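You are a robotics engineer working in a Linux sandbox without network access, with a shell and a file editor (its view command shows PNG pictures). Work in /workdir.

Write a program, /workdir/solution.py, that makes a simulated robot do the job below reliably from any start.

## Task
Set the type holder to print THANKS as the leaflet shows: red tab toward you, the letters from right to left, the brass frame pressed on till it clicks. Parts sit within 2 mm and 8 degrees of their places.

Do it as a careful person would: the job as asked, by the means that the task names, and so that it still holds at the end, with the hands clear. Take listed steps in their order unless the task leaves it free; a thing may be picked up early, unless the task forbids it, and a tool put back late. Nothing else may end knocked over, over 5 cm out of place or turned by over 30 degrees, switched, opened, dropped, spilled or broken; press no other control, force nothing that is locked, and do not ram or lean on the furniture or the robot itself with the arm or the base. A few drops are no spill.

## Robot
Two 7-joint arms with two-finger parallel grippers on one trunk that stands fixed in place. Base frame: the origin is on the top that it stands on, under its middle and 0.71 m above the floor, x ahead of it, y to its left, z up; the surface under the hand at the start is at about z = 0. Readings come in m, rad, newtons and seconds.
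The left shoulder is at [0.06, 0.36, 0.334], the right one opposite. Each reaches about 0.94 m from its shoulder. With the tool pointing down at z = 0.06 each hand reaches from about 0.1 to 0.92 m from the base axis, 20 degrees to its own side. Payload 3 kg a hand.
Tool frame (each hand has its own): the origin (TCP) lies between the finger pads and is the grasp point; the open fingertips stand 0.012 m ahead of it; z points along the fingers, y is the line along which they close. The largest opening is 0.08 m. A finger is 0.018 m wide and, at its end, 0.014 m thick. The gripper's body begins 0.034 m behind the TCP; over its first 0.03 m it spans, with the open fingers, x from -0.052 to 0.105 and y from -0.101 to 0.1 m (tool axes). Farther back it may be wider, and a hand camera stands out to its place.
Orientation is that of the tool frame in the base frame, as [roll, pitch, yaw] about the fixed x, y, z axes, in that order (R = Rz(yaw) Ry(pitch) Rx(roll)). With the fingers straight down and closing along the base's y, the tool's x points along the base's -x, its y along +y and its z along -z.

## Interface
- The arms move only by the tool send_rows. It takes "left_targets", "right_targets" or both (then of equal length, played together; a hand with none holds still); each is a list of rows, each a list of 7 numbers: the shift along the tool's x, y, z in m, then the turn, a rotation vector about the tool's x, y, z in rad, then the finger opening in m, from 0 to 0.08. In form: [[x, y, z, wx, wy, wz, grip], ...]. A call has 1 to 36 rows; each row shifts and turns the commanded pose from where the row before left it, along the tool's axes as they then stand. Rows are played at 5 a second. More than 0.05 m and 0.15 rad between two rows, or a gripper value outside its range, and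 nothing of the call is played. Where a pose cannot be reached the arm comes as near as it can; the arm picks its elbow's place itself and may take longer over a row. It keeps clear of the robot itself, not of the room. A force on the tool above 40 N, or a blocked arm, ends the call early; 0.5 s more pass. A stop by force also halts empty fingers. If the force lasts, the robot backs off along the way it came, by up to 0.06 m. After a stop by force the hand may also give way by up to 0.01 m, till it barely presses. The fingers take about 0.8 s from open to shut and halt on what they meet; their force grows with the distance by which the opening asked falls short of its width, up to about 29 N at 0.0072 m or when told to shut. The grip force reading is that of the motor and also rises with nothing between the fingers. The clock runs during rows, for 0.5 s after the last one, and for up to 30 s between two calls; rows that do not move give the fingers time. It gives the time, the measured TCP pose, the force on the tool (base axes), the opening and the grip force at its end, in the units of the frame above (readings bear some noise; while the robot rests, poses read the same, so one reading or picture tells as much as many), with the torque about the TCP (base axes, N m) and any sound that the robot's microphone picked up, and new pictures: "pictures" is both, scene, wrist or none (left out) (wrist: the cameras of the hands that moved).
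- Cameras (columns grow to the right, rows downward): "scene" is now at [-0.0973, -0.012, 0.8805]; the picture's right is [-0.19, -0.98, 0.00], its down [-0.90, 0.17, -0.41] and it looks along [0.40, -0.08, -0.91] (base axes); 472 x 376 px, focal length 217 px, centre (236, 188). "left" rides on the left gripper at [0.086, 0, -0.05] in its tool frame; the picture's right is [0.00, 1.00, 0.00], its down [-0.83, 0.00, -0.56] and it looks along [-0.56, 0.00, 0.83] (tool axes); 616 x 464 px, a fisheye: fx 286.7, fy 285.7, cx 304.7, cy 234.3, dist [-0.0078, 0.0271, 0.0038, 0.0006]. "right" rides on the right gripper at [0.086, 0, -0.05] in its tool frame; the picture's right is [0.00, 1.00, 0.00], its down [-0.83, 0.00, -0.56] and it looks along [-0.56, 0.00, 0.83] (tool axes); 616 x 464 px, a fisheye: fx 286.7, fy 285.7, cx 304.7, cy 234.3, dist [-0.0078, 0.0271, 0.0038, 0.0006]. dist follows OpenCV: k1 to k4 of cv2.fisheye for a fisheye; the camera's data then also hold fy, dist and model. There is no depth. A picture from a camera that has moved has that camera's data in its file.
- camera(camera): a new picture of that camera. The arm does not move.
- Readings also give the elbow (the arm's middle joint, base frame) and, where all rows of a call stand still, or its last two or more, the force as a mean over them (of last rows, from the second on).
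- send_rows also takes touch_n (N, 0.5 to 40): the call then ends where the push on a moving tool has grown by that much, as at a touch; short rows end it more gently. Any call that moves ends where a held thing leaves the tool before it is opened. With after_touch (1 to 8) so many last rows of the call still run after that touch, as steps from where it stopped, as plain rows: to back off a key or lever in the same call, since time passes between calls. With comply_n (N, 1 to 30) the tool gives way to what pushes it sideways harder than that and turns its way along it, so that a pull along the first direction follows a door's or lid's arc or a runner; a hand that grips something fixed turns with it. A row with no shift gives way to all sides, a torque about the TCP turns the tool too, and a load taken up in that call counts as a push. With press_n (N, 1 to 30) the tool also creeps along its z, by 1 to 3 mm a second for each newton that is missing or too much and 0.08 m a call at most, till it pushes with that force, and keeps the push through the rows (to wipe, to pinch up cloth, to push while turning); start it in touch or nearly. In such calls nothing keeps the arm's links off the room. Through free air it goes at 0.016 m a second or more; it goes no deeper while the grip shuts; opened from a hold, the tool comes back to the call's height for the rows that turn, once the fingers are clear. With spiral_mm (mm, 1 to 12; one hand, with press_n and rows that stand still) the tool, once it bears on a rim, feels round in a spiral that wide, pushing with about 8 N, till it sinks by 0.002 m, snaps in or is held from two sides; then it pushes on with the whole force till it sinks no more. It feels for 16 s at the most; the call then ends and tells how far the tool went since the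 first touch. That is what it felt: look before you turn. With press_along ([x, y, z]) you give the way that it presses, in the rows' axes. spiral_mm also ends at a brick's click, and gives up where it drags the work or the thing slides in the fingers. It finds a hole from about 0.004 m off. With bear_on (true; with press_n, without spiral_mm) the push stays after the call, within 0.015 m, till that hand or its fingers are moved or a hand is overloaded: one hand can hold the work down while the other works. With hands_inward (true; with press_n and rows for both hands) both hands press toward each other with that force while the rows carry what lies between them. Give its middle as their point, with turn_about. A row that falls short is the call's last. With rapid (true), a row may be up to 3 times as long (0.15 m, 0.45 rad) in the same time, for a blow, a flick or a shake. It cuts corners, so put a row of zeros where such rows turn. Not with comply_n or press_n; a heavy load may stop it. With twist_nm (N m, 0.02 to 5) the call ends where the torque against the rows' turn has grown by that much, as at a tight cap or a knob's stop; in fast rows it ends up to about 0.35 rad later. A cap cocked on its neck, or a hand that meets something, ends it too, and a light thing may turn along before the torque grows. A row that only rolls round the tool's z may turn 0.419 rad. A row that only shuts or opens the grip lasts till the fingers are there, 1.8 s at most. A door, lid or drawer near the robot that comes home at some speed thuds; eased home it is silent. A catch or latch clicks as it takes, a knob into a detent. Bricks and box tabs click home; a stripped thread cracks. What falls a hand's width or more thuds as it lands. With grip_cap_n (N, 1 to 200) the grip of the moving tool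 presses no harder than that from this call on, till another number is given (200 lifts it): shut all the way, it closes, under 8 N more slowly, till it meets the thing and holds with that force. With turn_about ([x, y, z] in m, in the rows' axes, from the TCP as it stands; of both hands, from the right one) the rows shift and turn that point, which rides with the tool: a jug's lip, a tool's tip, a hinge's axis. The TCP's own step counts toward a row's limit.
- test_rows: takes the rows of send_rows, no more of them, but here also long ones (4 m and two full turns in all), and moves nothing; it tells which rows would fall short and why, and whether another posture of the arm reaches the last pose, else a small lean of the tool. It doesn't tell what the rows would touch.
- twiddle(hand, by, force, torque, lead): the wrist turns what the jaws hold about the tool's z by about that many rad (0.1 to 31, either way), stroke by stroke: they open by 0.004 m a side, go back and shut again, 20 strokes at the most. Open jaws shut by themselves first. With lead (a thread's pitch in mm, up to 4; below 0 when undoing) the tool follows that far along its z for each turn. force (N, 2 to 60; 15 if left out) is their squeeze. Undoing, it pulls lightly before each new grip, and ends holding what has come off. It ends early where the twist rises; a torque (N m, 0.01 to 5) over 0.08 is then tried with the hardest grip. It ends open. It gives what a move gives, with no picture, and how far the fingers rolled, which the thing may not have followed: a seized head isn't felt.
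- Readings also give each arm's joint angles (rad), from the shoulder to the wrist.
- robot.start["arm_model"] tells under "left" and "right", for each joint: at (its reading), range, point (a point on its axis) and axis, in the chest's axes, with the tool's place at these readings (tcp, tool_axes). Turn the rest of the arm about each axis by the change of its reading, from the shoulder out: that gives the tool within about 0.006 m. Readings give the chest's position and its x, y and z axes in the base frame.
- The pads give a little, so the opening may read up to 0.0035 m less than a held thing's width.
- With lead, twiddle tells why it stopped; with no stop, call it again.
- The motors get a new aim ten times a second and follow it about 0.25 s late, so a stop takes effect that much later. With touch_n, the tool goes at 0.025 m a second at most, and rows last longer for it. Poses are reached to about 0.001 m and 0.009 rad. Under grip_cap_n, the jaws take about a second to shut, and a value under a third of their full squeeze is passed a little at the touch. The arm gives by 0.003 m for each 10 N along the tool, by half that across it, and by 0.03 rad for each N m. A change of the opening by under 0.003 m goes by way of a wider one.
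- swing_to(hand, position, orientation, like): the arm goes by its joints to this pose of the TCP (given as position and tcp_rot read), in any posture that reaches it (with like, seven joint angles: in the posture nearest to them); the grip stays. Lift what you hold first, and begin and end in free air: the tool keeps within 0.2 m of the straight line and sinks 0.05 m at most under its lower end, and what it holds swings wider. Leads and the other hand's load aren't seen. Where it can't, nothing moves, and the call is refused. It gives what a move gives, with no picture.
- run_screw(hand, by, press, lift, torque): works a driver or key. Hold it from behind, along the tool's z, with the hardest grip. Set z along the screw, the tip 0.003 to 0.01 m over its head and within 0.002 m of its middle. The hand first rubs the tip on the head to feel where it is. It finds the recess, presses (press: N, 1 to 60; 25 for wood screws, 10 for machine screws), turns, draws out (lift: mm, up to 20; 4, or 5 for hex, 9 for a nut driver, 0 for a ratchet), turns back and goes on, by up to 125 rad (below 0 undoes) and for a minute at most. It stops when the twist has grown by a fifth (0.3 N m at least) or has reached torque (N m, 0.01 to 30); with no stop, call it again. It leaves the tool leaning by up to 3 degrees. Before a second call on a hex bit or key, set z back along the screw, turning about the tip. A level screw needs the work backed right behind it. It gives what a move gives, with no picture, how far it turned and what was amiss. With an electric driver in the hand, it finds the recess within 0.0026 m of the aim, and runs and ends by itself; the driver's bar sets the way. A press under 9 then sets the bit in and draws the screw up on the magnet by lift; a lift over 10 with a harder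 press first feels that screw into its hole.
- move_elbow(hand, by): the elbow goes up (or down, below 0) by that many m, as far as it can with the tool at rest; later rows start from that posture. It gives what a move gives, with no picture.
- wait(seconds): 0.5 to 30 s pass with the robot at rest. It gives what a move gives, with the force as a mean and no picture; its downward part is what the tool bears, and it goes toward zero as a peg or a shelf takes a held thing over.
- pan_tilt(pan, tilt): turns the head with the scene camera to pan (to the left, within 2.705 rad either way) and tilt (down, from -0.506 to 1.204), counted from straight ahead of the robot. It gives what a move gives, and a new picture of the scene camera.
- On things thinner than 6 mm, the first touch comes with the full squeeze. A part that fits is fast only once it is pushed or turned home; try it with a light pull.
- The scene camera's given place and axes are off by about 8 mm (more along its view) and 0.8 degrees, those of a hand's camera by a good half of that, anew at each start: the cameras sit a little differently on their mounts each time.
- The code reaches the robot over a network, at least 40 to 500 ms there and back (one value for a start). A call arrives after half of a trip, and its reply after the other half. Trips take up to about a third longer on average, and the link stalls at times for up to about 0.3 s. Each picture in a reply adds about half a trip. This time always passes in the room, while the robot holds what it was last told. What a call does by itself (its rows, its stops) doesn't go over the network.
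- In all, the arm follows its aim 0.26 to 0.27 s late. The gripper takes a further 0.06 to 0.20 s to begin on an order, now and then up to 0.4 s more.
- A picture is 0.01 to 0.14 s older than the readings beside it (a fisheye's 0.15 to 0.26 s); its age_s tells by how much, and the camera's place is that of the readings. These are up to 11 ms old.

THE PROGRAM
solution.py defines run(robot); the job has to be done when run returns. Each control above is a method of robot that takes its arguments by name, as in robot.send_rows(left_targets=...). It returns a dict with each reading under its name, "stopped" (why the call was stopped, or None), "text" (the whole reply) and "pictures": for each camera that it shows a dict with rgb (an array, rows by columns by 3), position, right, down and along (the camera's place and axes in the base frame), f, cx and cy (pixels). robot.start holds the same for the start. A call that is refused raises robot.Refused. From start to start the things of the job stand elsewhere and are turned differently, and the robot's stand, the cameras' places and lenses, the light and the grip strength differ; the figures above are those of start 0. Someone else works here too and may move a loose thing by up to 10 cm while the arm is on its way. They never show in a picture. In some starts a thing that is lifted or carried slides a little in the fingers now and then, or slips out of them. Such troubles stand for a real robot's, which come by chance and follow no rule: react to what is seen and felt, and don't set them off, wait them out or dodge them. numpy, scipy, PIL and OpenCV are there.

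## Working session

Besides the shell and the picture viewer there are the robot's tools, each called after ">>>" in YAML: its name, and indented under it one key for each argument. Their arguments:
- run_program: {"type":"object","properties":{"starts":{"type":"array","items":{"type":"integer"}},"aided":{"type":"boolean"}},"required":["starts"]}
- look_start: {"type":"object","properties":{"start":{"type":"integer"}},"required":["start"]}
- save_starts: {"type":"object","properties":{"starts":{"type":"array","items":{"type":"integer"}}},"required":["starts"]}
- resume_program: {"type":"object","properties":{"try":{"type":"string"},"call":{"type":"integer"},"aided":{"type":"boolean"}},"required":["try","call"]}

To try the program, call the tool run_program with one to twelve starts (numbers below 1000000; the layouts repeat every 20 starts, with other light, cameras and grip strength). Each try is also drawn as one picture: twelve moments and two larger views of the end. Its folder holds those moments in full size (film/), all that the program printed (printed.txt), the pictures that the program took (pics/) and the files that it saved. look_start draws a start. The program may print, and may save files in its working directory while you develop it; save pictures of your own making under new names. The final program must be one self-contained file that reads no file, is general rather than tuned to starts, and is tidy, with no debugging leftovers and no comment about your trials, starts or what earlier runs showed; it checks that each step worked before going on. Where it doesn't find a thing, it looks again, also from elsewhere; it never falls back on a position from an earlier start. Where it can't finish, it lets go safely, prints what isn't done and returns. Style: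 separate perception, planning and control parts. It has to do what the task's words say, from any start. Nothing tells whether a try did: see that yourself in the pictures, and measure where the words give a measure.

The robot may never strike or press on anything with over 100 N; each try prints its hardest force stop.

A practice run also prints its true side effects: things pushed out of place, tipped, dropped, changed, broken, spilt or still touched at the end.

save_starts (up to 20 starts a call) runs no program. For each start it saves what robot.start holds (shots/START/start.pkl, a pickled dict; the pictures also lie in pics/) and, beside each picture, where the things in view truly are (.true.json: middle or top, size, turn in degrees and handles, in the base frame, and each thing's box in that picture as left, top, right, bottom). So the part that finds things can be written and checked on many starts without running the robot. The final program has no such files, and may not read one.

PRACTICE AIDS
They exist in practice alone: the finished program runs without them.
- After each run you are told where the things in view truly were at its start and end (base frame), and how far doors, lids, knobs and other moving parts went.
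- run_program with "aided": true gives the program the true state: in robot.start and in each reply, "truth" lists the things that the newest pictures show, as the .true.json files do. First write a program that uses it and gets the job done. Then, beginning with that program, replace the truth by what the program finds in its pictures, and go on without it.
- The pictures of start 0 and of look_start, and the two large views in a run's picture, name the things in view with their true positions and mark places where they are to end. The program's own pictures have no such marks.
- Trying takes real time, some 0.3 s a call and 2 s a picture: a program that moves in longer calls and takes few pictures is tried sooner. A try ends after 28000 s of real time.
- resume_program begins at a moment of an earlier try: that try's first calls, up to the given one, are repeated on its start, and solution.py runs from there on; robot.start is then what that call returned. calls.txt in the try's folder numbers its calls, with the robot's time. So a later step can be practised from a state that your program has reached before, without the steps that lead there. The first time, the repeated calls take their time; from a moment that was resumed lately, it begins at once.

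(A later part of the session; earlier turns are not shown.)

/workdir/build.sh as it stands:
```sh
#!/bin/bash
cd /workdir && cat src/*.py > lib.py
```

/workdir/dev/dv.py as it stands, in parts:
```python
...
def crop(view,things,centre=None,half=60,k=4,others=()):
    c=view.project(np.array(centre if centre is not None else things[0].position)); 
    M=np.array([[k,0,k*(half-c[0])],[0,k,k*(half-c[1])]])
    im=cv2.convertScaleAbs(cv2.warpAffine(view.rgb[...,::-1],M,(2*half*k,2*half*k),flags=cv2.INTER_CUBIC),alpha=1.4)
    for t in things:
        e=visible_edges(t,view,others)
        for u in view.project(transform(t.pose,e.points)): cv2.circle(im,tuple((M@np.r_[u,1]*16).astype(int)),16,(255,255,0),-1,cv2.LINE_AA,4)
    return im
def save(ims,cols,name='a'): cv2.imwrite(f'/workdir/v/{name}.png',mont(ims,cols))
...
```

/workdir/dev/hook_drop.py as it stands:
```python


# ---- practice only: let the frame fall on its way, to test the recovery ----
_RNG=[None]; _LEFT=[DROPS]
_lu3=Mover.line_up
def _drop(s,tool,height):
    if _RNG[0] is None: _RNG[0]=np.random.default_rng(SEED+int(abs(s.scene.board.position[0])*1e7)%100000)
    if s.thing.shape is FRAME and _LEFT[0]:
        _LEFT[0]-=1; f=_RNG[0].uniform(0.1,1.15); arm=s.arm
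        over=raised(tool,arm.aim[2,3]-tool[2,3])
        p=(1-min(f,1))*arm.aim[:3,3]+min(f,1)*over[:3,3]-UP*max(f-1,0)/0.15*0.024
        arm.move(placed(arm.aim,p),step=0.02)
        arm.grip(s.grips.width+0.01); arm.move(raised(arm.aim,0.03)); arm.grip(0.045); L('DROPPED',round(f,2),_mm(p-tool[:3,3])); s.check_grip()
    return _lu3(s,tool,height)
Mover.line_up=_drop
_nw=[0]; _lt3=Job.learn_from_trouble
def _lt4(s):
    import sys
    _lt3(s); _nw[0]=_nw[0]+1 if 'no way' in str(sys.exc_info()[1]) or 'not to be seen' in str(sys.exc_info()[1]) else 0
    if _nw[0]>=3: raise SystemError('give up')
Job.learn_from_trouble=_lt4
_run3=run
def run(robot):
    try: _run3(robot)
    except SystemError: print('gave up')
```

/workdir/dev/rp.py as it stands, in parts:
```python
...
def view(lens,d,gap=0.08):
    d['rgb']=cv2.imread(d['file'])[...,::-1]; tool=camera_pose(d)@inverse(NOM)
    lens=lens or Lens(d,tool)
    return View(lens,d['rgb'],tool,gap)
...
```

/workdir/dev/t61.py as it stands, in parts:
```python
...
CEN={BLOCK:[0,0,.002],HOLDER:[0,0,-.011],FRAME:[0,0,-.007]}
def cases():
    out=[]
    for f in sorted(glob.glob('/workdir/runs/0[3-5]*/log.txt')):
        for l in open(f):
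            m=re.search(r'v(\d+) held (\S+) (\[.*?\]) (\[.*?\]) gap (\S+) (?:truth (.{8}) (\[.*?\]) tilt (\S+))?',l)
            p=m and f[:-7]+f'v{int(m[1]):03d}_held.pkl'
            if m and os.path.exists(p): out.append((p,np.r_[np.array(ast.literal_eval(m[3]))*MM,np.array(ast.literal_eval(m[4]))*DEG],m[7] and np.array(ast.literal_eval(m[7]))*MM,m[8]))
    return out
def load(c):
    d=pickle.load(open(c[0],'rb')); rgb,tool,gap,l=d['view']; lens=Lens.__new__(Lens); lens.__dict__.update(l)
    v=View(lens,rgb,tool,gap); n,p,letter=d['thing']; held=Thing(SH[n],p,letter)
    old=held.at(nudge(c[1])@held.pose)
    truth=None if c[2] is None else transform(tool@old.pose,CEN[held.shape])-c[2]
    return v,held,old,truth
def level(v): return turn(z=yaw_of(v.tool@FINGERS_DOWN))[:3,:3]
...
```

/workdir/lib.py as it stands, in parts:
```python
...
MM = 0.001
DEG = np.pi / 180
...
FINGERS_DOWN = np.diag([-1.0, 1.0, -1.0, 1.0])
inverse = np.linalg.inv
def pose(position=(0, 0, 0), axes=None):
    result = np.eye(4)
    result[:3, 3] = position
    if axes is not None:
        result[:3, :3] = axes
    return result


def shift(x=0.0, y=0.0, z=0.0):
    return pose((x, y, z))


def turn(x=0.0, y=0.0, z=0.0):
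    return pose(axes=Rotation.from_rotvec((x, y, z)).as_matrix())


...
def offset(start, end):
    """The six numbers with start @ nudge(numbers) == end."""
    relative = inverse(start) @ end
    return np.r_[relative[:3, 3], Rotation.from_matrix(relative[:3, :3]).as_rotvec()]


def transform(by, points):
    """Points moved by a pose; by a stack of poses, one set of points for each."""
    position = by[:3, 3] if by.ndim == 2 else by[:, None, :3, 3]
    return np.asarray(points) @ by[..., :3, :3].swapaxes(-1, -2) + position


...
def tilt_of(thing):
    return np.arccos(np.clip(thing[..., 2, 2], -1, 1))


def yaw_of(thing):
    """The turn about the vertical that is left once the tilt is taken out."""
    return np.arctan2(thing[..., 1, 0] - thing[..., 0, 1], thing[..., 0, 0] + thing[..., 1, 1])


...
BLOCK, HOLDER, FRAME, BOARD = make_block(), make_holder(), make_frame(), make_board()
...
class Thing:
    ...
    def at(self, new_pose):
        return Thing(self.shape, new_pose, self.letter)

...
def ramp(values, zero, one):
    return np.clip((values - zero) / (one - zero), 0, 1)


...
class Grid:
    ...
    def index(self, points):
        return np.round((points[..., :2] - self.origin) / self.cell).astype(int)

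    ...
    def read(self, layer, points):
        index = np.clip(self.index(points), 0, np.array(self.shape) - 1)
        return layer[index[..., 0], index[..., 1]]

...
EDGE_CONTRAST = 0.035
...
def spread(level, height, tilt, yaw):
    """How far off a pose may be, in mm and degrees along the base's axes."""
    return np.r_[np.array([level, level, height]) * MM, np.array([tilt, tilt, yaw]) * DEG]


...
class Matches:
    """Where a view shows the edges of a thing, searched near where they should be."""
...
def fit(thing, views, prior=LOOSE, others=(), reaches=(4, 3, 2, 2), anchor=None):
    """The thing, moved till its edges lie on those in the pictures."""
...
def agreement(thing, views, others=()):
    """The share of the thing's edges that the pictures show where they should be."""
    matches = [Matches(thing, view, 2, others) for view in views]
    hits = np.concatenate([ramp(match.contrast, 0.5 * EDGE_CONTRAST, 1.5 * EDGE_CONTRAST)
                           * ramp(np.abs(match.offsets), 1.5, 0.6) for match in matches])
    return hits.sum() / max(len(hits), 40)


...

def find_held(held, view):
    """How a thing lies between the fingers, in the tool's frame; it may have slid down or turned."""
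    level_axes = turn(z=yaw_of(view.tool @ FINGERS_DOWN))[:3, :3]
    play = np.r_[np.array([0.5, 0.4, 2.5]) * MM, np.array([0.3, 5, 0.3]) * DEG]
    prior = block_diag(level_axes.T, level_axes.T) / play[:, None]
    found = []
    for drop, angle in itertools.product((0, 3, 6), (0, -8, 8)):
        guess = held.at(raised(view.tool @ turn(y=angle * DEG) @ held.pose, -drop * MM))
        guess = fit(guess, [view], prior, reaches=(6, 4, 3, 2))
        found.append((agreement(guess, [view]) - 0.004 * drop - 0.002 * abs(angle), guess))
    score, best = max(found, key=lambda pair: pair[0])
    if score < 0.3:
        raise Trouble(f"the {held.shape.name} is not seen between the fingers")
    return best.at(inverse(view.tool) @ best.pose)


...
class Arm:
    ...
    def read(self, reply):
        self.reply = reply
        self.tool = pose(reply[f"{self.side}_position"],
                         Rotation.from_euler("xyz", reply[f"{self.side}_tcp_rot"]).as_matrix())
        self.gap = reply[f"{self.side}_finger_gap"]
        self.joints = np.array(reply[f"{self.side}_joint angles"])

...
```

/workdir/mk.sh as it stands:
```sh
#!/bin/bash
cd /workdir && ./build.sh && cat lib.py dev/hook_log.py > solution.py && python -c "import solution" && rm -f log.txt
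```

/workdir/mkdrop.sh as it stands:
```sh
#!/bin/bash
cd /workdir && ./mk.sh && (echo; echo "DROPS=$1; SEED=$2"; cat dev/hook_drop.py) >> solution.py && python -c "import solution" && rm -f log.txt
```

```bash
cd /workdir/dev && cat > t63.py <<'E'
import pickle,numpy as np
R=pickle.load(open('/tmp/t62.pkl','rb'))
def pick(T,mode,pen):
    s=T[:,4]-0.004*T[:,2]-0.002*abs(T[:,3])
    if mode=='old': s=np.where(T[:,0]==.5,s,-9)
    if mode=='loose': s=np.where(T[:,0]>1,s-0.004*abs(T[:,1]),-9)
    if mode=='both': s=s-pen*(T[:,0]>1)-0.004*abs(T[:,1])
    return T[s.argmax()]
for shape in ('block','frame'):
  for pert in (False,True):
    S=[r for r in R if r['shape']==shape and (r['pert'] is not None)==pert]
    for mode,pen in (('old',0),('loose',0),('both',.02),('both',.05),('both',.08)):
        P=np.array([pick(r['T'],mode,pen) for r in S]); ex=abs(P[:,5]); ez=abs(P[:,7])
        print(shape,'pert' if pert else 'real',len(S),mode,pen,'x rms %.2f p90 %.2f max %.1f >1.5: %d | z rms %.2f max %.1f'%(np.sqrt((ex**2).mean()),np.percentile(ex,90),ex.max(),(ex>1.5).sum(),np.sqrt((ez**2).mean()),ez.max()))
print()
for r in R:
    a,b=pick(r['T'],'old',0),pick(r['T'],'both',.05)
    if (r['pert'] is None and (abs(a[5])>1.5 or abs(b[5])>1.5)) or abs(b[5])>1.5: print(r['name'],r['shape'],r['pert'] and np.round(r['pert'],1),'tilt',r['tilt'],'old',a[[4,5,7,11]].round(2),'new',b[[0,4,5,7,11]].round(2))
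E
python t63.py
```

```text
block real 139 old 0 x rms 1.32 p90 1.34 max 9.0 >1.5: 10 | z rms 0.79 max 4.3
block real 139 loose 0 x rms 0.79 p90 1.18 max 4.5 >1.5: 3 | z rms 0.76 max 3.2
block real 139 both 0.02 x rms 0.85 p90 1.17 max 4.4 >1.5: 4 | z rms 0.76 max 3.7
block real 139 both 0.05 x rms 0.86 p90 1.17 max 4.4 >1.5: 4 | z rms 0.74 max 3.7
block real 139 both 0.08 x rms 0.85 p90 1.17 max 4.4 >1.5: 4 | z rms 0.74 max 3.7
block pert 75 old 0 x rms 5.44 p90 9.43 max 12.4 >1.5: 52 | z rms 2.65 max 6.1
block pert 75 loose 0 x rms 0.63 p90 0.98 max 1.6 >1.5: 1 | z rms 0.74 max 1.9
block pert 75 both 0.02 x rms 0.63 p90 0.96 max 1.6 >1.5: 1 | z rms 0.74 max 1.9
block pert 75 both 0.05 x rms 0.69 p90 1.12 max 1.6 >1.5: 3 | z rms 0.73 max 1.9
block pert 75 both 0.08 x rms 0.79 p90 1.20 max 3.0 >1.5: 4 | z rms 0.77 max 2.2
frame real 47 old 0 x rms 0.61 p90 0.90 max 1.5 >1.5: 1 | z rms 0.63 max 2.7
frame real 47 loose 0 x rms 1.06 p90 1.84 max 3.3 >1.5: 7 | z rms 0.72 max 3.6
frame real 47 both 0.02 x rms 0.87 p90 1.41 max 2.7 >1.5: 4 | z rms 0.71 max 3.6
frame real 47 both 0.05 x rms 0.75 p90 1.13 max 2.3 >1.5: 3 | z rms 0.71 max 3.6
frame real 47 both 0.08 x rms 0.68 p90 1.04 max 2.3 >1.5: 1 | z rms 0.61 max 2.7
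frame pert 25 old 0 x rms 4.68 p90 7.83 max 8.8 >1.5: 17 | z rms 0.51 max 1.1
frame pert 25 loose 0 x rms 0.91 p90 1.69 max 2.3 >1.5: 4 | z rms 0.41 max 1.0
frame pert 25 both 0.02 x rms 1.00 p90 1.70 max 2.9 >1.5: 4 | z rms 0.44 max 1.1
frame pert 25 both 0.05 x rms 1.20 p90 2.12 max 3.6 >1.5: 4 | z rms 0.46 max 1.1
frame pert 25 both 0.08 x rms 1.20 p90 2.17 max 3.6 >1.5: 4 | z rms 0.46 max 1.1

031_start59/v002 frame None tilt 1 old [ 0.65  0.11 -0.23  0.34] new [ 2.5   0.73  1.91 -0.62  0.38]
032_start59/v002 frame None tilt 0 old [ 0.65  0.14 -0.32  0.32] new [ 2.5   0.79  2.34 -0.41  0.12]
033_start59/v002 frame None tilt 0 old [0.79 0.65 0.8  0.13] new [2.5  0.84 1.82 0.91 0.34]
034_start72/v025 block None tilt 1 old [ 0.72  3.28 -0.74  1.33] new [2.5  0.87 1.17 0.26 0.56]
034_start72/v027 block None tilt 2 old [ 0.76  2.22 -1.12  0.38] new [ 2.5   0.89  0.26 -0.04  0.38]
040_start80/v010 block None tilt 2 old [ 0.81  4.4  -1.31  1.87] new [ 0.5   0.81  4.4  -1.31  1.87]
040_start80/v013 block None tilt 1 old [0.77 1.91 1.11 2.13] new [2.5  0.87 0.64 2.44 0.31]
042_start20/v023 block None tilt 5 old [ 0.65  4.3  -0.87  3.77] new [ 0.5   0.65  4.3  -0.87  3.77]
048_start116/v023 frame None tilt 3 old [ 0.65  1.53 -1.24  4.48] new [ 2.5   0.76 -1.17  0.51  3.74]
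050_start0/v002 block None tilt 1 old [ 0.89  1.79 -1.04  1.35] new [ 0.5   0.89  1.79 -1.04  1.35]
050_start0/v006 block None tilt 0 old [ 0.63  3.44 -0.23  6.42] new [2.5  0.82 0.5  0.98 5.64]
050_start0/v008 block None tilt 8 old [ 0.6   5.77 -2.82  0.54] new [ 2.5   0.79  0.3  -0.01  2.29]
050_start0/v010 block None tilt 8 old [ 0.54  8.97 -4.34  0.22] new [2.5  0.73 0.72 0.01 2.71]
041_start99/v030 block None tilt 1 old [0.9  1.79 0.62 0.43] new [0.5  0.9  1.79 0.62 0.43]
034_start66/v043 frame [-1.5  2.9  5.6] tilt 0 old [ 0.75  1.86 -0.18  0.12] new [ 0.5   0.75  1.86 -0.18  0.12]
041_start95/v042 frame [-1.9  1.5  3.8] tilt 0 old [ 0.8   2.38 -0.28  0.63] new [ 2.5   0.88  2.3  -0.09  0.75]
034_start76/v031 block [-2.2  2.7 -4.1] tilt 1 old [ 0.88  1.65 -0.4   1.25] new [ 0.5   0.88  1.65 -0.4   1.25]
039_start66/v032 frame [-3.5  3.6 -2.2] tilt 0 old [0.73 2.95 0.2  0.18] new [0.5  0.73 2.95 0.2  0.18]
048_start119/v038 frame [-2.9  1.1 -3.9] tilt 0 old [ 0.81  3.56 -0.41  0.29] new [ 0.5   0.81  3.56 -0.41  0.29]
034_start63/v028 block [8.6 1.2 2.7] tilt 1 old [ 0.41 -5.81  3.54 18.88] new [ 2.5   0.89 -1.59  1.85  3.  ]
039_start78/v023 block [0.8 1.8 4.4] tilt 0 old [0.87 1.53 0.33 0.12] new [0.5  0.87 1.53 0.33 0.12]
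```

```bash
cd /workdir/dev && cat > t64.py <<'E'
from t61 import *
R=pickle.load(open('/tmp/t62.pkl','rb')); C=cases(); ims=[]
for name in ('040_start80/v010','042_start20/v023','050_start0/v006'):
    r=[r for r in R if r['name']==name][0]; T=r['T']; T=T[np.argsort(-T[:,4])]
    print(name); print(T[0].round(2)); print(T[abs(T[:,5])<1.5][:1].round(2))
    c=[c for c in C if name in c[0]][0]; v,held,old,truth=load(c)
    w0=held.at(v.tool@held.pose); w=old.at(v.tool@old.pose)
    fr=max((fit(w0.at(w0.pose@shift(x*MM,y*MM,z*MM)),[v],spread(3,3,6,6),reaches=(6,4,3,2)) for x in (-3,0,3) for y in (-3,0,3) for z in (-3,0)),key=lambda g:agreement(g,[v]))
    print(' free',agreement(fr,[v]),((transform(fr.pose,CEN[BLOCK])-truth)@level(v)/MM).round(1),(offset(v.tool,v.tool@inverse(v.tool)@fr.pose@inverse(held.pose))[3:]/DEG).round(1),tilt_of(fr.pose)/DEG)
    ims+=[crop(v,[w0],half=55),crop(v,[w],w0.position,half=55),crop(v,[fr],w0.position,half=55)]
save(ims,3)
E
OMP_NUM_THREADS=1 python t64.py
```

```text
040_start80/v010
[ 0.5   0.    0.   -8.    0.81  4.4   0.89 -1.31  2.31  0.19 -1.11  1.87]
[[ 2.5   0.    0.    8.    0.79  1.05  0.75  1.37 -1.13  0.05  1.58  4.5 ]]
 free 0.9534149846969506 [-0.1  0.6  3. ] [1.8 0.5 0.2] 1.9394011548929864
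042_start20/v023
[ 0.5   0.    0.   -8.    0.65  4.3  -0.41 -0.87  2.63  0.09 -0.64  3.77]
[[ 2.5   0.    0.    0.    0.63  1.05 -0.38  0.64 -0.77  0.12  0.86  0.36]]
 free 0.9501763868842038 [ 1.4  0.  -0.1] [-4.4  0.9  1.3] 4.421946414213717
050_start0/v006
[ 2.5  -6.    0.   -8.    0.83  0.04  0.12  1.22 -1.02 -0.13  0.83  5.76]
[[ 2.5  -6.    0.   -8.    0.83  0.04  0.12  1.22 -1.02 -0.13  0.83  5.76]]
 free 0.625 [ 0.9 -0.2  0.8] [-0.4  0.4 -0.2] 0.38316042938028105
```

View /workdir/v/a.png

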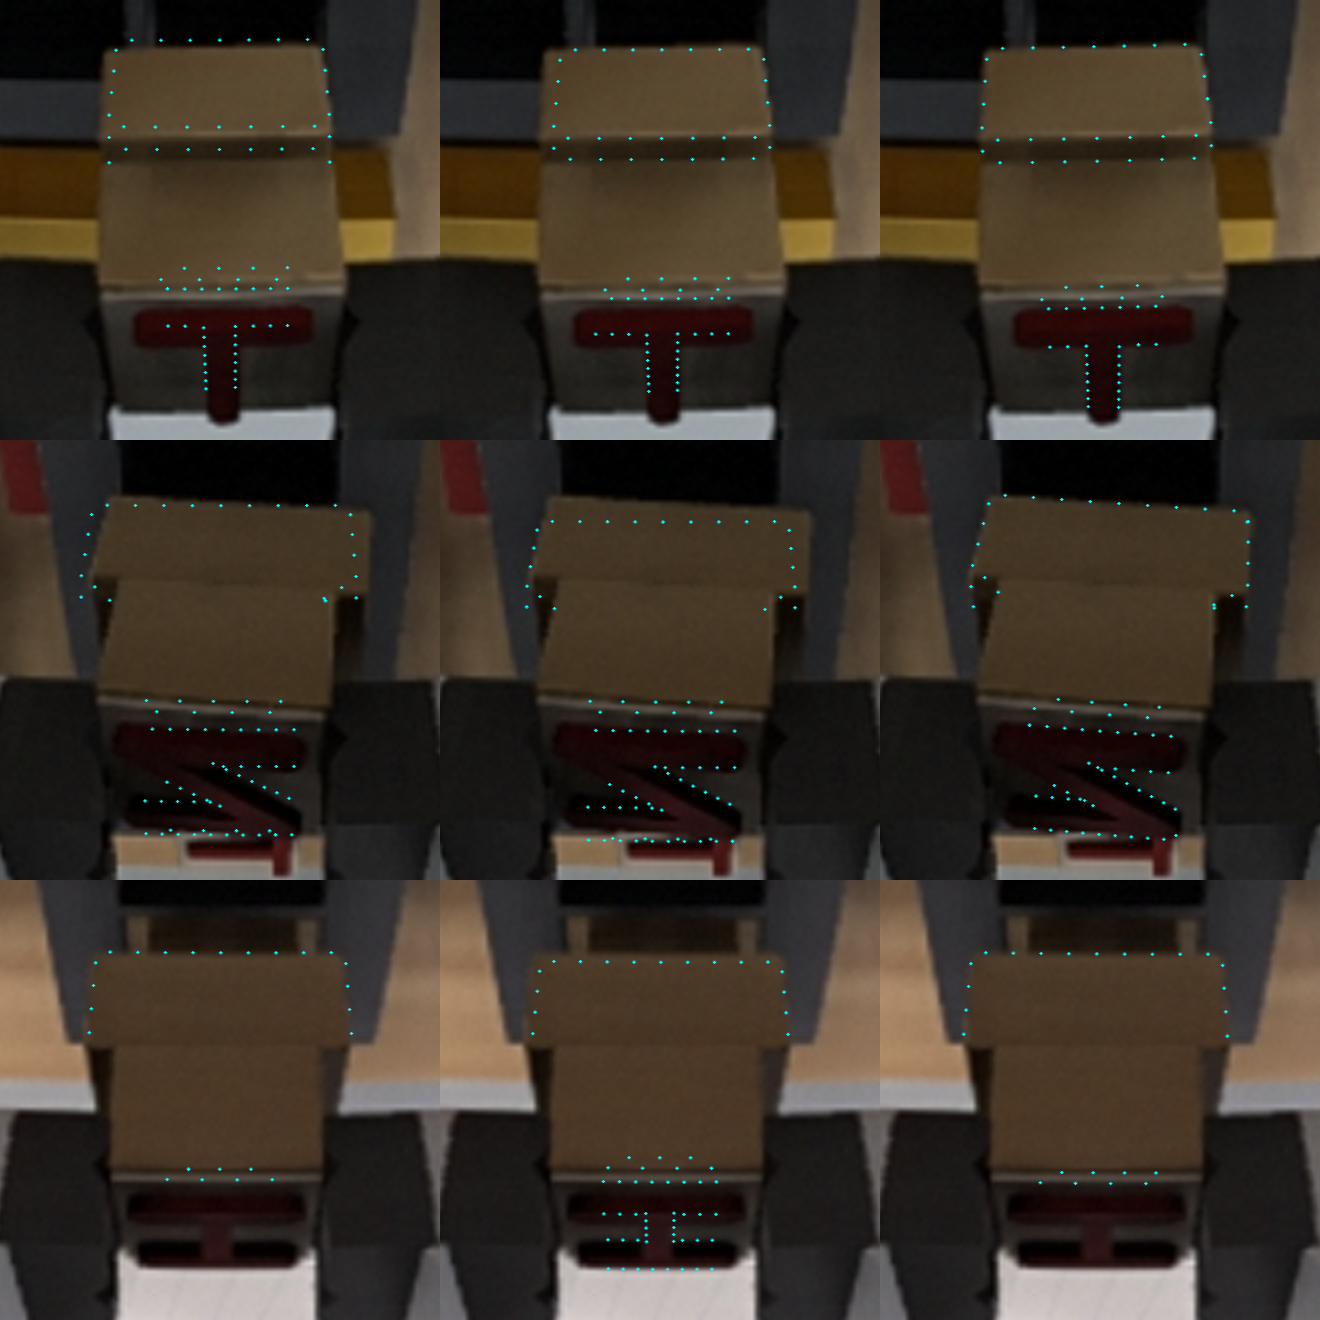

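```bash
cd /workdir/dev && cat > t62.py <<'E'
from t61 import *
import multiprocessing as mp
def hits(g,v):
    m=Matches(g,v,2); h=ramp(m.contrast,.5*EDGE_CONTRAST,1.5*EDGE_CONTRAST)*ramp(np.abs(m.offsets),1.5,.6); return h.sum(),len(h)
PR=[((.5,.4,2.5,.3,5,.3),(0,)),((2.5,.4,2.5,.3,5,.3),range(-12,13,3)),((2.5,.6,2.5,2,5,.5),range(-12,13,3)),((1.5,.6,2.5,2,5,.5),range(-12,13,3)),((.5,.6,2.5,2,5,.5),range(-12,13,3))]
def table(c,pert):
    v,held,old,truth=load(c); A=level(v)
    if pert is not None:
        held=held.at(inverse(v.tool)@pose(-A@np.array([pert[0],0,-pert[1]])*MM)@v.tool@turn(y=-pert[2]*DEG)@held.pose)
    out=[]; t0=time.time()
    for k,(p,slides) in enumerate(PR):
        play=np.array(p)*np.r_[[MM]*3,[DEG]*3]; prior=block_diag(A.T,A.T)/play[:,None]
        for aside,drop,angle in itertools.product(slides,(0,3,6),(0,-8,8)):
            g=held.at(pose(A@np.array([aside,0,-drop])*MM)@v.tool@turn(y=angle*DEG)@held.pose); g=fit(g,[v],prior,reaches=(6,4,3,2))
            err=(transform(g.pose,CEN[g.shape])-truth)@A/MM; mv=offset(v.tool@held.pose,g.pose)
            out.append([k,aside,drop,angle,*hits(g,v),*err,tilt_of(g.pose)/DEG,np.linalg.norm(mv[:3])/MM,np.linalg.norm(mv[3:])/DEG,((g.position-(v.tool@held.pose)[:3,3])@A/MM)[0]])
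    return dict(name=c[0][14:-9],shape=held.shape.name,T=np.array(out),pert=pert,t=time.time()-t0,tilt=float(c[3]))
if __name__=='__main__':
    C=cases(); rng=np.random.default_rng(1)
    jobs=[(c,None) for c in C]+[(C[i],(rng.uniform(-10,10),rng.uniform(0,5),rng.uniform(-6,6))) for i in rng.permutation(len(C))[:120]]
    with mp.Pool(2) as p: R=p.starmap(table,jobs,4)
    pickle.dump(R,open('/tmp/t62.pkl','wb')); print(np.mean([r['t'] for r in R]))
E
time OMP_NUM_THREADS=1 python t62.py
```

```text
Still running in the background as job /tmp/bash_jobs.1000/7709dd8a936a (pid 15074).
```

```bash
cd /workdir/dev && cat > t63.py <<'E'
import pickle,numpy as np,itertools
R=pickle.load(open('/tmp/t62.pkl','rb'))
def pick(T,ks,pen,floor,pa=.004):
    s=T[:,4]/np.maximum(T[:,5],floor)-0.004*T[:,2]-0.002*abs(T[:,3])-pen*(T[:,0]>0)-pa*abs(T[:,1])
    s=np.where(np.isin(T[:,0],ks),s,-9); i=s.argmax(); return np.r_[T[i],s[i]]
def row(ks,pen,floor,pa=.004):
    out=f'{str(ks):8s} pen {pen:.2f} floor {floor}'
    for shape,pert in itertools.product(('block','frame'),(False,True)):
        S=[r for r in R if r['shape']==shape and (r['pert'] is not None)==pert]
        P=np.array([pick(r['T'],ks,pen,floor,pa) for r in S]); ex=np.hypot(P[:,6],P[:,7]); et=abs(P[:,9]-[r['tilt'] for r in S])
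        out+=' | %.2f %.1f n%d/%d t%.1f'%(np.sqrt((ex**2).mean()),ex.max(),(ex>1.8).sum(),len(S),np.sqrt((et**2).mean()))
    print(out)
if __name__=='__main__':
    print('block real | block pert | frame real | frame pert')
    for floor in (40,20):
        row((0,),0,floor)
        for k in (1,2,3,4):
            row((k,),0,floor)
            for pen in (.04,.08): row((0,k),pen,floor)
E
echo
```

```text
(no output)
```

```bash
cd /workdir/dev && cat /tmp/bash_jobs.1000/7709dd8a936a/stdout; python t63.py
```

```text
2.9455915541992974
block real | block pert | frame real | frame pert
(0,)     pen 0.00 floor 40 | 1.02 9.0 n10/356 t1.0 | 5.21 11.1 n63/88 t5.3 | 0.67 1.7 n0/106 t0.5 | 5.82 10.1 n21/32 t1.0
(1,)     pen 0.00 floor 40 | 0.79 4.5 n3/356 t1.3 | 0.81 2.2 n1/88 t1.1 | 1.01 3.6 n9/106 t0.4 | 1.28 3.8 n4/32 t0.4
(0, 1)   pen 0.04 floor 40 | 0.79 4.5 n3/356 t1.0 | 0.86 2.2 n1/88 t1.1 | 0.81 2.7 n5/106 t0.4 | 1.50 4.8 n5/32 t0.5
(0, 1)   pen 0.08 floor 40 | 0.79 4.5 n4/356 t1.0 | 0.96 2.9 n4/88 t1.3 | 0.70 2.3 n1/106 t0.4 | 2.33 8.4 n8/32 t0.5
(2,)     pen 0.00 floor 40 | 0.75 2.5 n3/356 t1.2 | 0.91 4.4 n3/88 t1.3 | 1.22 9.0 n7/106 t1.0 | 1.50 5.0 n4/32 t1.0
(0, 2)   pen 0.04 floor 40 | 0.73 2.5 n3/356 t1.1 | 0.95 4.4 n3/88 t1.4 | 1.13 9.0 n3/106 t0.5 | 1.76 5.0 n6/32 t1.0
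(0, 2)   pen 0.08 floor 40 | 0.76 4.5 n3/356 t1.0 | 0.96 2.9 n5/88 t1.1 | 1.10 9.0 n1/106 t0.5 | 2.61 8.4 n8/32 t0.9
(3,)     pen 0.00 floor 40 | 0.83 5.7 n6/356 t1.1 | 0.84 2.9 n3/88 t1.0 | 1.38 9.0 n8/106 t1.0 | 3.15 14.5 n4/32 t1.0
(0, 3)   pen 0.04 floor 40 | 0.84 5.7 n7/356 t1.1 | 0.90 2.9 n3/88 t1.1 | 1.25 9.0 n3/106 t0.6 | 3.27 14.5 n6/32 t1.0
(0, 3)   pen 0.08 floor 40 | 0.82 5.7 n5/356 t1.0 | 1.00 2.9 n6/88 t1.1 | 1.25 9.0 n2/106 t0.5 | 2.93 8.5 n8/32 t0.9
(4,)     pen 0.00 floor 40 | 1.27 18.0 n7/356 t1.1 | 0.93 2.4 n5/88 t0.9 | 1.38 9.0 n6/106 t1.0 | 4.37 20.4 n7/32 t1.1
(0, 4)   pen 0.04 floor 40 | 1.27 18.0 n8/356 t1.0 | 0.97 2.4 n6/88 t1.0 | 1.32 9.0 n4/106 t0.6 | 4.39 20.4 n8/32 t1.0
(0, 4)   pen 0.08 floor 40 | 1.26 18.0 n7/356 t0.9 | 1.07 2.9 n9/88 t1.1 | 1.11 9.0 n1/106 t0.5 | 3.23 8.4 n9/32 t1.1
(0,)     pen 0.00 floor 20 | 0.83 4.5 n6/356 t0.8 | 4.84 11.7 n62/88 t6.1 | 0.67 1.7 n0/106 t0.5 | 5.82 10.1 n21/32 t1.0
(1,)     pen 0.00 floor 20 | 0.83 4.5 n7/356 t1.2 | 0.84 2.2 n2/88 t1.9 | 1.01 3.6 n9/106 t0.4 | 1.28 3.8 n4/32 t0.4
(0, 1)   pen 0.04 floor 20 | 0.81 4.5 n4/356 t0.7 | 1.03 4.9 n3/88 t2.0 | 0.81 2.7 n5/106 t0.4 | 1.50 4.8 n5/32 t0.5
(0, 1)   pen 0.08 floor 20 | 0.80 4.5 n4/356 t0.7 | 1.17 4.9 n6/88 t2.3 | 0.70 2.3 n1/106 t0.4 | 2.33 8.4 n8/32 t0.5
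(2,)     pen 0.00 floor 20 | 0.78 2.6 n6/356 t1.1 | 0.82 2.3 n3/88 t1.8 | 1.22 9.0 n7/106 t1.0 | 1.50 5.0 n4/32 t1.0
(0, 2)   pen 0.04 floor 20 | 0.76 2.6 n5/356 t0.7 | 0.86 2.4 n3/88 t1.9 | 1.13 9.0 n3/106 t0.5 | 1.76 5.0 n6/32 t1.0
(0, 2)   pen 0.08 floor 20 | 0.77 4.5 n4/356 t0.7 | 0.94 2.9 n4/88 t1.9 | 1.10 9.0 n1/106 t0.5 | 2.61 8.4 n8/32 t0.9
(3,)     pen 0.00 floor 20 | 0.78 2.7 n5/356 t1.0 | 0.89 2.9 n4/88 t1.8 | 1.38 9.0 n8/106 t1.0 | 3.15 14.5 n4/32 t1.0
(0, 3)   pen 0.04 floor 20 | 0.80 4.5 n7/356 t0.7 | 0.95 2.9 n4/88 t1.8 | 1.25 9.0 n3/106 t0.6 | 3.27 14.5 n6/32 t1.0
(0, 3)   pen 0.08 floor 20 | 0.78 4.5 n5/356 t0.7 | 0.99 2.9 n5/88 t1.9 | 1.25 9.0 n2/106 t0.5 | 2.93 8.5 n8/32 t0.9
(4,)     pen 0.00 floor 20 | 0.81 5.2 n6/356 t1.0 | 0.93 2.4 n5/88 t1.8 | 1.38 9.0 n6/106 t1.0 | 4.37 20.4 n7/32 t1.1
(0, 4)   pen 0.04 floor 20 | 0.80 4.5 n7/356 t0.8 | 0.96 2.4 n5/88 t1.9 | 1.32 9.0 n4/106 t0.6 | 4.39 20.4 n8/32 t1.0
(0, 4)   pen 0.08 floor 20 | 0.78 4.5 n6/356 t0.7 | 1.06 2.9 n8/88 t2.0 | 1.11 9.0 n1/106 t0.5 | 3.23 8.4 n9/32 t1.1
```

```bash
cd /workdir/dev && cat > t65.py <<'E'
from t63 import *
def rule(T,k,floor,far,m,pa):
    a,b=pick(T,(0,),0,floor),pick(T,(k,),0,floor,pa)
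    return b if abs(b[12]-a[12])>far and b[-1]>a[-1]+m else a
for k,floor,far,m,pa in [(k,fl,far,m,pa) for k in (1,2) for fl in (40,30) for far in (2,3) for m in (0,.03) for pa in (.002,)]+[(1,40,2.5,.02,0),(1,40,2.5,.02,.004)]:
    out=f'k{k} floor {floor} far {far} m {m:.2f} pa {pa}'
    for shape,pert in itertools.product(('block','frame'),(False,True)):
        S=[r for r in R if r['shape']==shape and (r['pert'] is not None)==pert]
        P=np.array([rule(r['T'],k,floor,far,m,pa) for r in S]); ex=np.hypot(P[:,6],P[:,7]); et=abs(P[:,9]-[r['tilt'] for r in S])
        out+=' | %.2f %.1f n%d,%d t%.1f'%(np.sqrt((ex**2).mean()),ex.max(),(ex>1.8).sum(),(ex>3).sum(),np.sqrt((et**2).mean()))
    print(out)
for r in R:
    if r['shape']=='frame':
        p=rule(r['T'],1,40,2.5,.02,.002)
        if np.hypot(p[6],p[7])>2.2:
            T=r['T']; a=pick(T,(0,),0,40); b=pick(T,(1,),0,40,.002); G=T[(T[:,0]==1)&(abs(T[:,6])<1.5)]
            print(r['name'],r['pert'] and np.round(r['pert'],1),'tight',a[[6,-1]].round(2),'loose',b[[6,-1]].round(2),'best good',(G[:,4]/G[:,5]).max().round(2) if len(G) else None)
E
python t65.py
```

```text
k1 floor 40 far 2 m 0.00 pa 0.002 | 0.81 4.5 n6,2 t0.9 | 1.06 2.5 n9,0 t1.4 | 0.91 3.6 n5,2 t0.4 | 1.28 3.8 n4,2 t0.5
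k1 floor 40 far 2 m 0.03 pa 0.002 | 0.81 4.5 n6,2 t0.9 | 1.06 2.5 n9,0 t1.4 | 0.85 3.6 n4,1 t0.4 | 1.53 4.8 n5,3 t0.5
k1 floor 40 far 3 m 0.00 pa 0.002 | 0.85 4.5 n8,4 t0.9 | 1.26 3.6 n14,2 t2.1 | 0.76 3.6 n1,1 t0.5 | 1.39 3.8 n5,3 t0.5
k1 floor 40 far 3 m 0.03 pa 0.002 | 0.85 4.5 n8,4 t0.9 | 1.26 3.6 n14,2 t2.1 | 0.67 1.7 n0,0 t0.5 | 1.63 4.8 n6,4 t0.5
k1 floor 30 far 2 m 0.00 pa 0.002 | 0.81 4.5 n6,2 t1.0 | 1.11 3.0 n10,0 t1.7 | 0.91 3.6 n5,2 t0.4 | 1.28 3.8 n4,2 t0.5
k1 floor 30 far 2 m 0.03 pa 0.002 | 0.81 4.5 n5,2 t0.8 | 1.11 3.0 n10,0 t1.7 | 0.85 3.6 n4,1 t0.4 | 1.53 4.8 n5,3 t0.5
k1 floor 30 far 3 m 0.00 pa 0.002 | 0.81 4.5 n5,2 t0.9 | 1.30 3.9 n15,1 t2.4 | 0.76 3.6 n1,1 t0.5 | 1.39 3.8 n5,3 t0.5
k1 floor 30 far 3 m 0.03 pa 0.002 | 0.81 4.5 n5,2 t0.9 | 1.30 3.9 n15,1 t2.4 | 0.67 1.7 n0,0 t0.5 | 1.63 4.8 n6,4 t0.5
k2 floor 40 far 2 m 0.00 pa 0.002 | 0.75 2.2 n4,0 t0.9 | 1.14 4.4 n10,1 t1.7 | 1.18 9.0 n4,2 t0.5 | 2.86 15.0 n4,2 t0.9
k2 floor 40 far 2 m 0.03 pa 0.002 | 0.75 2.2 n4,0 t0.9 | 1.14 4.4 n10,1 t1.7 | 1.16 9.0 n3,2 t0.5 | 2.86 15.0 n4,2 t0.9
k2 floor 40 far 3 m 0.00 pa 0.002 | 0.76 3.3 n5,1 t0.9 | 1.48 5.0 n17,5 t2.6 | 1.12 9.0 n2,1 t0.5 | 2.86 15.0 n4,2 t0.9
k2 floor 40 far 3 m 0.03 pa 0.002 | 0.76 3.3 n5,1 t0.9 | 1.48 5.0 n17,5 t2.6 | 1.12 9.0 n2,1 t0.5 | 2.86 15.0 n4,2 t0.9
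k2 floor 30 far 2 m 0.00 pa 0.002 | 0.74 2.1 n3,0 t0.8 | 1.05 2.9 n9,0 t1.6 | 1.18 9.0 n4,2 t0.5 | 2.86 15.0 n4,2 t0.9
k2 floor 30 far 2 m 0.03 pa 0.002 | 0.74 2.1 n3,0 t0.8 | 1.05 2.9 n9,0 t1.6 | 1.16 9.0 n3,2 t0.5 | 2.86 15.0 n4,2 t0.9
k2 floor 30 far 3 m 0.00 pa 0.002 | 0.74 2.1 n3,0 t0.9 | 1.44 5.0 n17,3 t2.8 | 1.12 9.0 n2,1 t0.5 | 2.86 15.0 n4,2 t0.9
k2 floor 30 far 3 m 0.03 pa 0.002 | 0.74 2.1 n3,0 t0.9 | 1.44 5.0 n17,3 t2.8 | 1.12 9.0 n2,1 t0.5 | 2.86 15.0 n4,2 t0.9
k1 floor 40 far 2.5 m 0.02 pa 0 | 0.83 4.5 n7,3 t0.9 | 1.12 2.5 n11,0 t1.9 | 0.75 3.6 n1,1 t0.4 | 1.17 3.8 n4,1 t0.5
k1 floor 40 far 2.5 m 0.02 pa 0.004 | 0.83 4.5 n7,3 t0.9 | 1.17 3.4 n12,1 t1.9 | 0.67 1.6 n0,0 t0.4 | 1.53 4.8 n5,3 t0.5
048_start116/v008 [ 8.6  4.4 -4.4] tight [-8.    0.57] loose [-3.78  0.65] best good 0.64
041_start90/v035 [-9.5  0.8  3. ] tight [10.09  0.64] loose [2.84 0.77] best good 0.79
034_start76/v035 [-2.6  1.6  2.6] tight [2.93 0.79] loose [2.59 0.83] best good 0.79
```

```bash
cd /workdir && python - <<'E'
p='src/hh_tracking.py'; s=open(p).read()
a=s.index('def find_held(held, view):'); b=s.index('    score, best = max(found')
s=s[:a]+'''def find_held(held, view):
    """How a thing lies between the fingers, in the tool's frame; it may have slid or turned."""
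    level_axes = turn(z=yaw_of(view.tool @ FINGERS_DOWN))[:3, :3]
    # A slide toward the camera or away from it hardly shows, so it has to fit clearly better.
    slides = [(0, 0.5, 0)] + [(aside, 2.5, 0.05 + 0.002 * abs(aside)) for aside in range(-12, 13, 3)]
    found = []
    for (aside, aside_play, doubt), drop, angle in itertools.product(slides, (0, 3, 6), (0, -8, 8)):
        play = np.r_[np.array([aside_play, 0.4, 2.5]) * MM, np.array([0.3, 5, 0.3]) * DEG]
        prior = block_diag(level_axes.T, level_axes.T) / play[:, None]
        slid = pose(level_axes @ (aside, 0, -drop) * MM) @ view.tool @ turn(y=angle * DEG) @ held.pose
        guess = fit(held.at(slid), [view], prior, reaches=(6, 4, 3, 2))
        found.append((agreement(guess, [view]) - doubt - 0.004 * drop - 0.002 * abs(angle), guess))
'''+s[b:]
open(p,'w').write(s)
E
./build.sh; awk 'length>110' lib.py; cd dev; export OMP_NUM_THREADS=1; python t60.py | grep -v "holder\|free"; cat > t66.py <<'E'
from t61 import *
import multiprocessing as mp
def one(c):
    v,held,old,truth=load(c); r=find_held(held,v); e=(transform(v.tool@r.pose,CEN[r.shape])-truth)@level(v)/MM
    return r.shape is FRAME,np.hypot(*e[:2]),abs(e[2]),np.hypot(*c[2][:2])/MM
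if __name__=='__main__':
    with mp.Pool(2) as p: R=np.array(p.map(one,cases(),8))
    for f in (0,1):
        S=R[R[:,0]==f]; print('frame' if f else 'block',len(S),'new rms %.2f max %.1f n>2: %d z %.2f'%(np.sqrt((S[:,1]**2).mean()),S[:,1].max(),(S[:,1]>2).sum(),np.sqrt((S[:,2]**2).mean())),'old rms %.2f max %.1f n>2: %d'%(np.sqrt((S[:,3]**2).mean()),S[:,3].max(),(S[:,3]>2).sum()))
E
python t66.py
```

```text
rest [220.3, 91.7, 26.5] 99.00796166441556 0.9337721940264241
 loose [220.3, 91.7, 26.4] 0.5505492903793151 0.931970363772298
tool [222.7, 80.5, 73.9] 0.38995307456705885
held0 [-11.4, 0.6, 2.4]
371 tool tilt 0.3 est 0.83 [-8.7, -0.5, -2.3] [-0.0, -0.2, 0.0]
380 tool tilt 0.6 est 0.84 [-8.9, -0.6, -2.4] [0.0, -4.8, 0.0]
391 tool tilt 4.2 est 0.90 [-9.2, -0.6, -2.0] [0.0, -10.2, 0.0]
block 356 new rms 0.79 max 4.5 n>2: 2 z 0.62 old rms 1.02 max 9.0 n>2: 8
frame 106 new rms 0.77 max 2.7 n>2: 2 z 0.57 old rms 0.67 max 1.7 n>2: 0
```

```bash
cd /workdir && sed -i 's/^    try: _run3(robot)/    _LEFT[0]*=bool(robot.start.get("truth"))\n    try: _run3(robot)/' dev/hook_drop.py && tail -6 dev/hook_drop.py && cp -r src src_bak_058 && ./mkdrop.sh 2 7
```

```text
Job.learn_from_trouble=_lt4
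_run3=run
def run(robot):
    _LEFT[0]*=bool(robot.start.get("truth"))
    try: _run3(robot)
    except SystemError: print('gave up')
```

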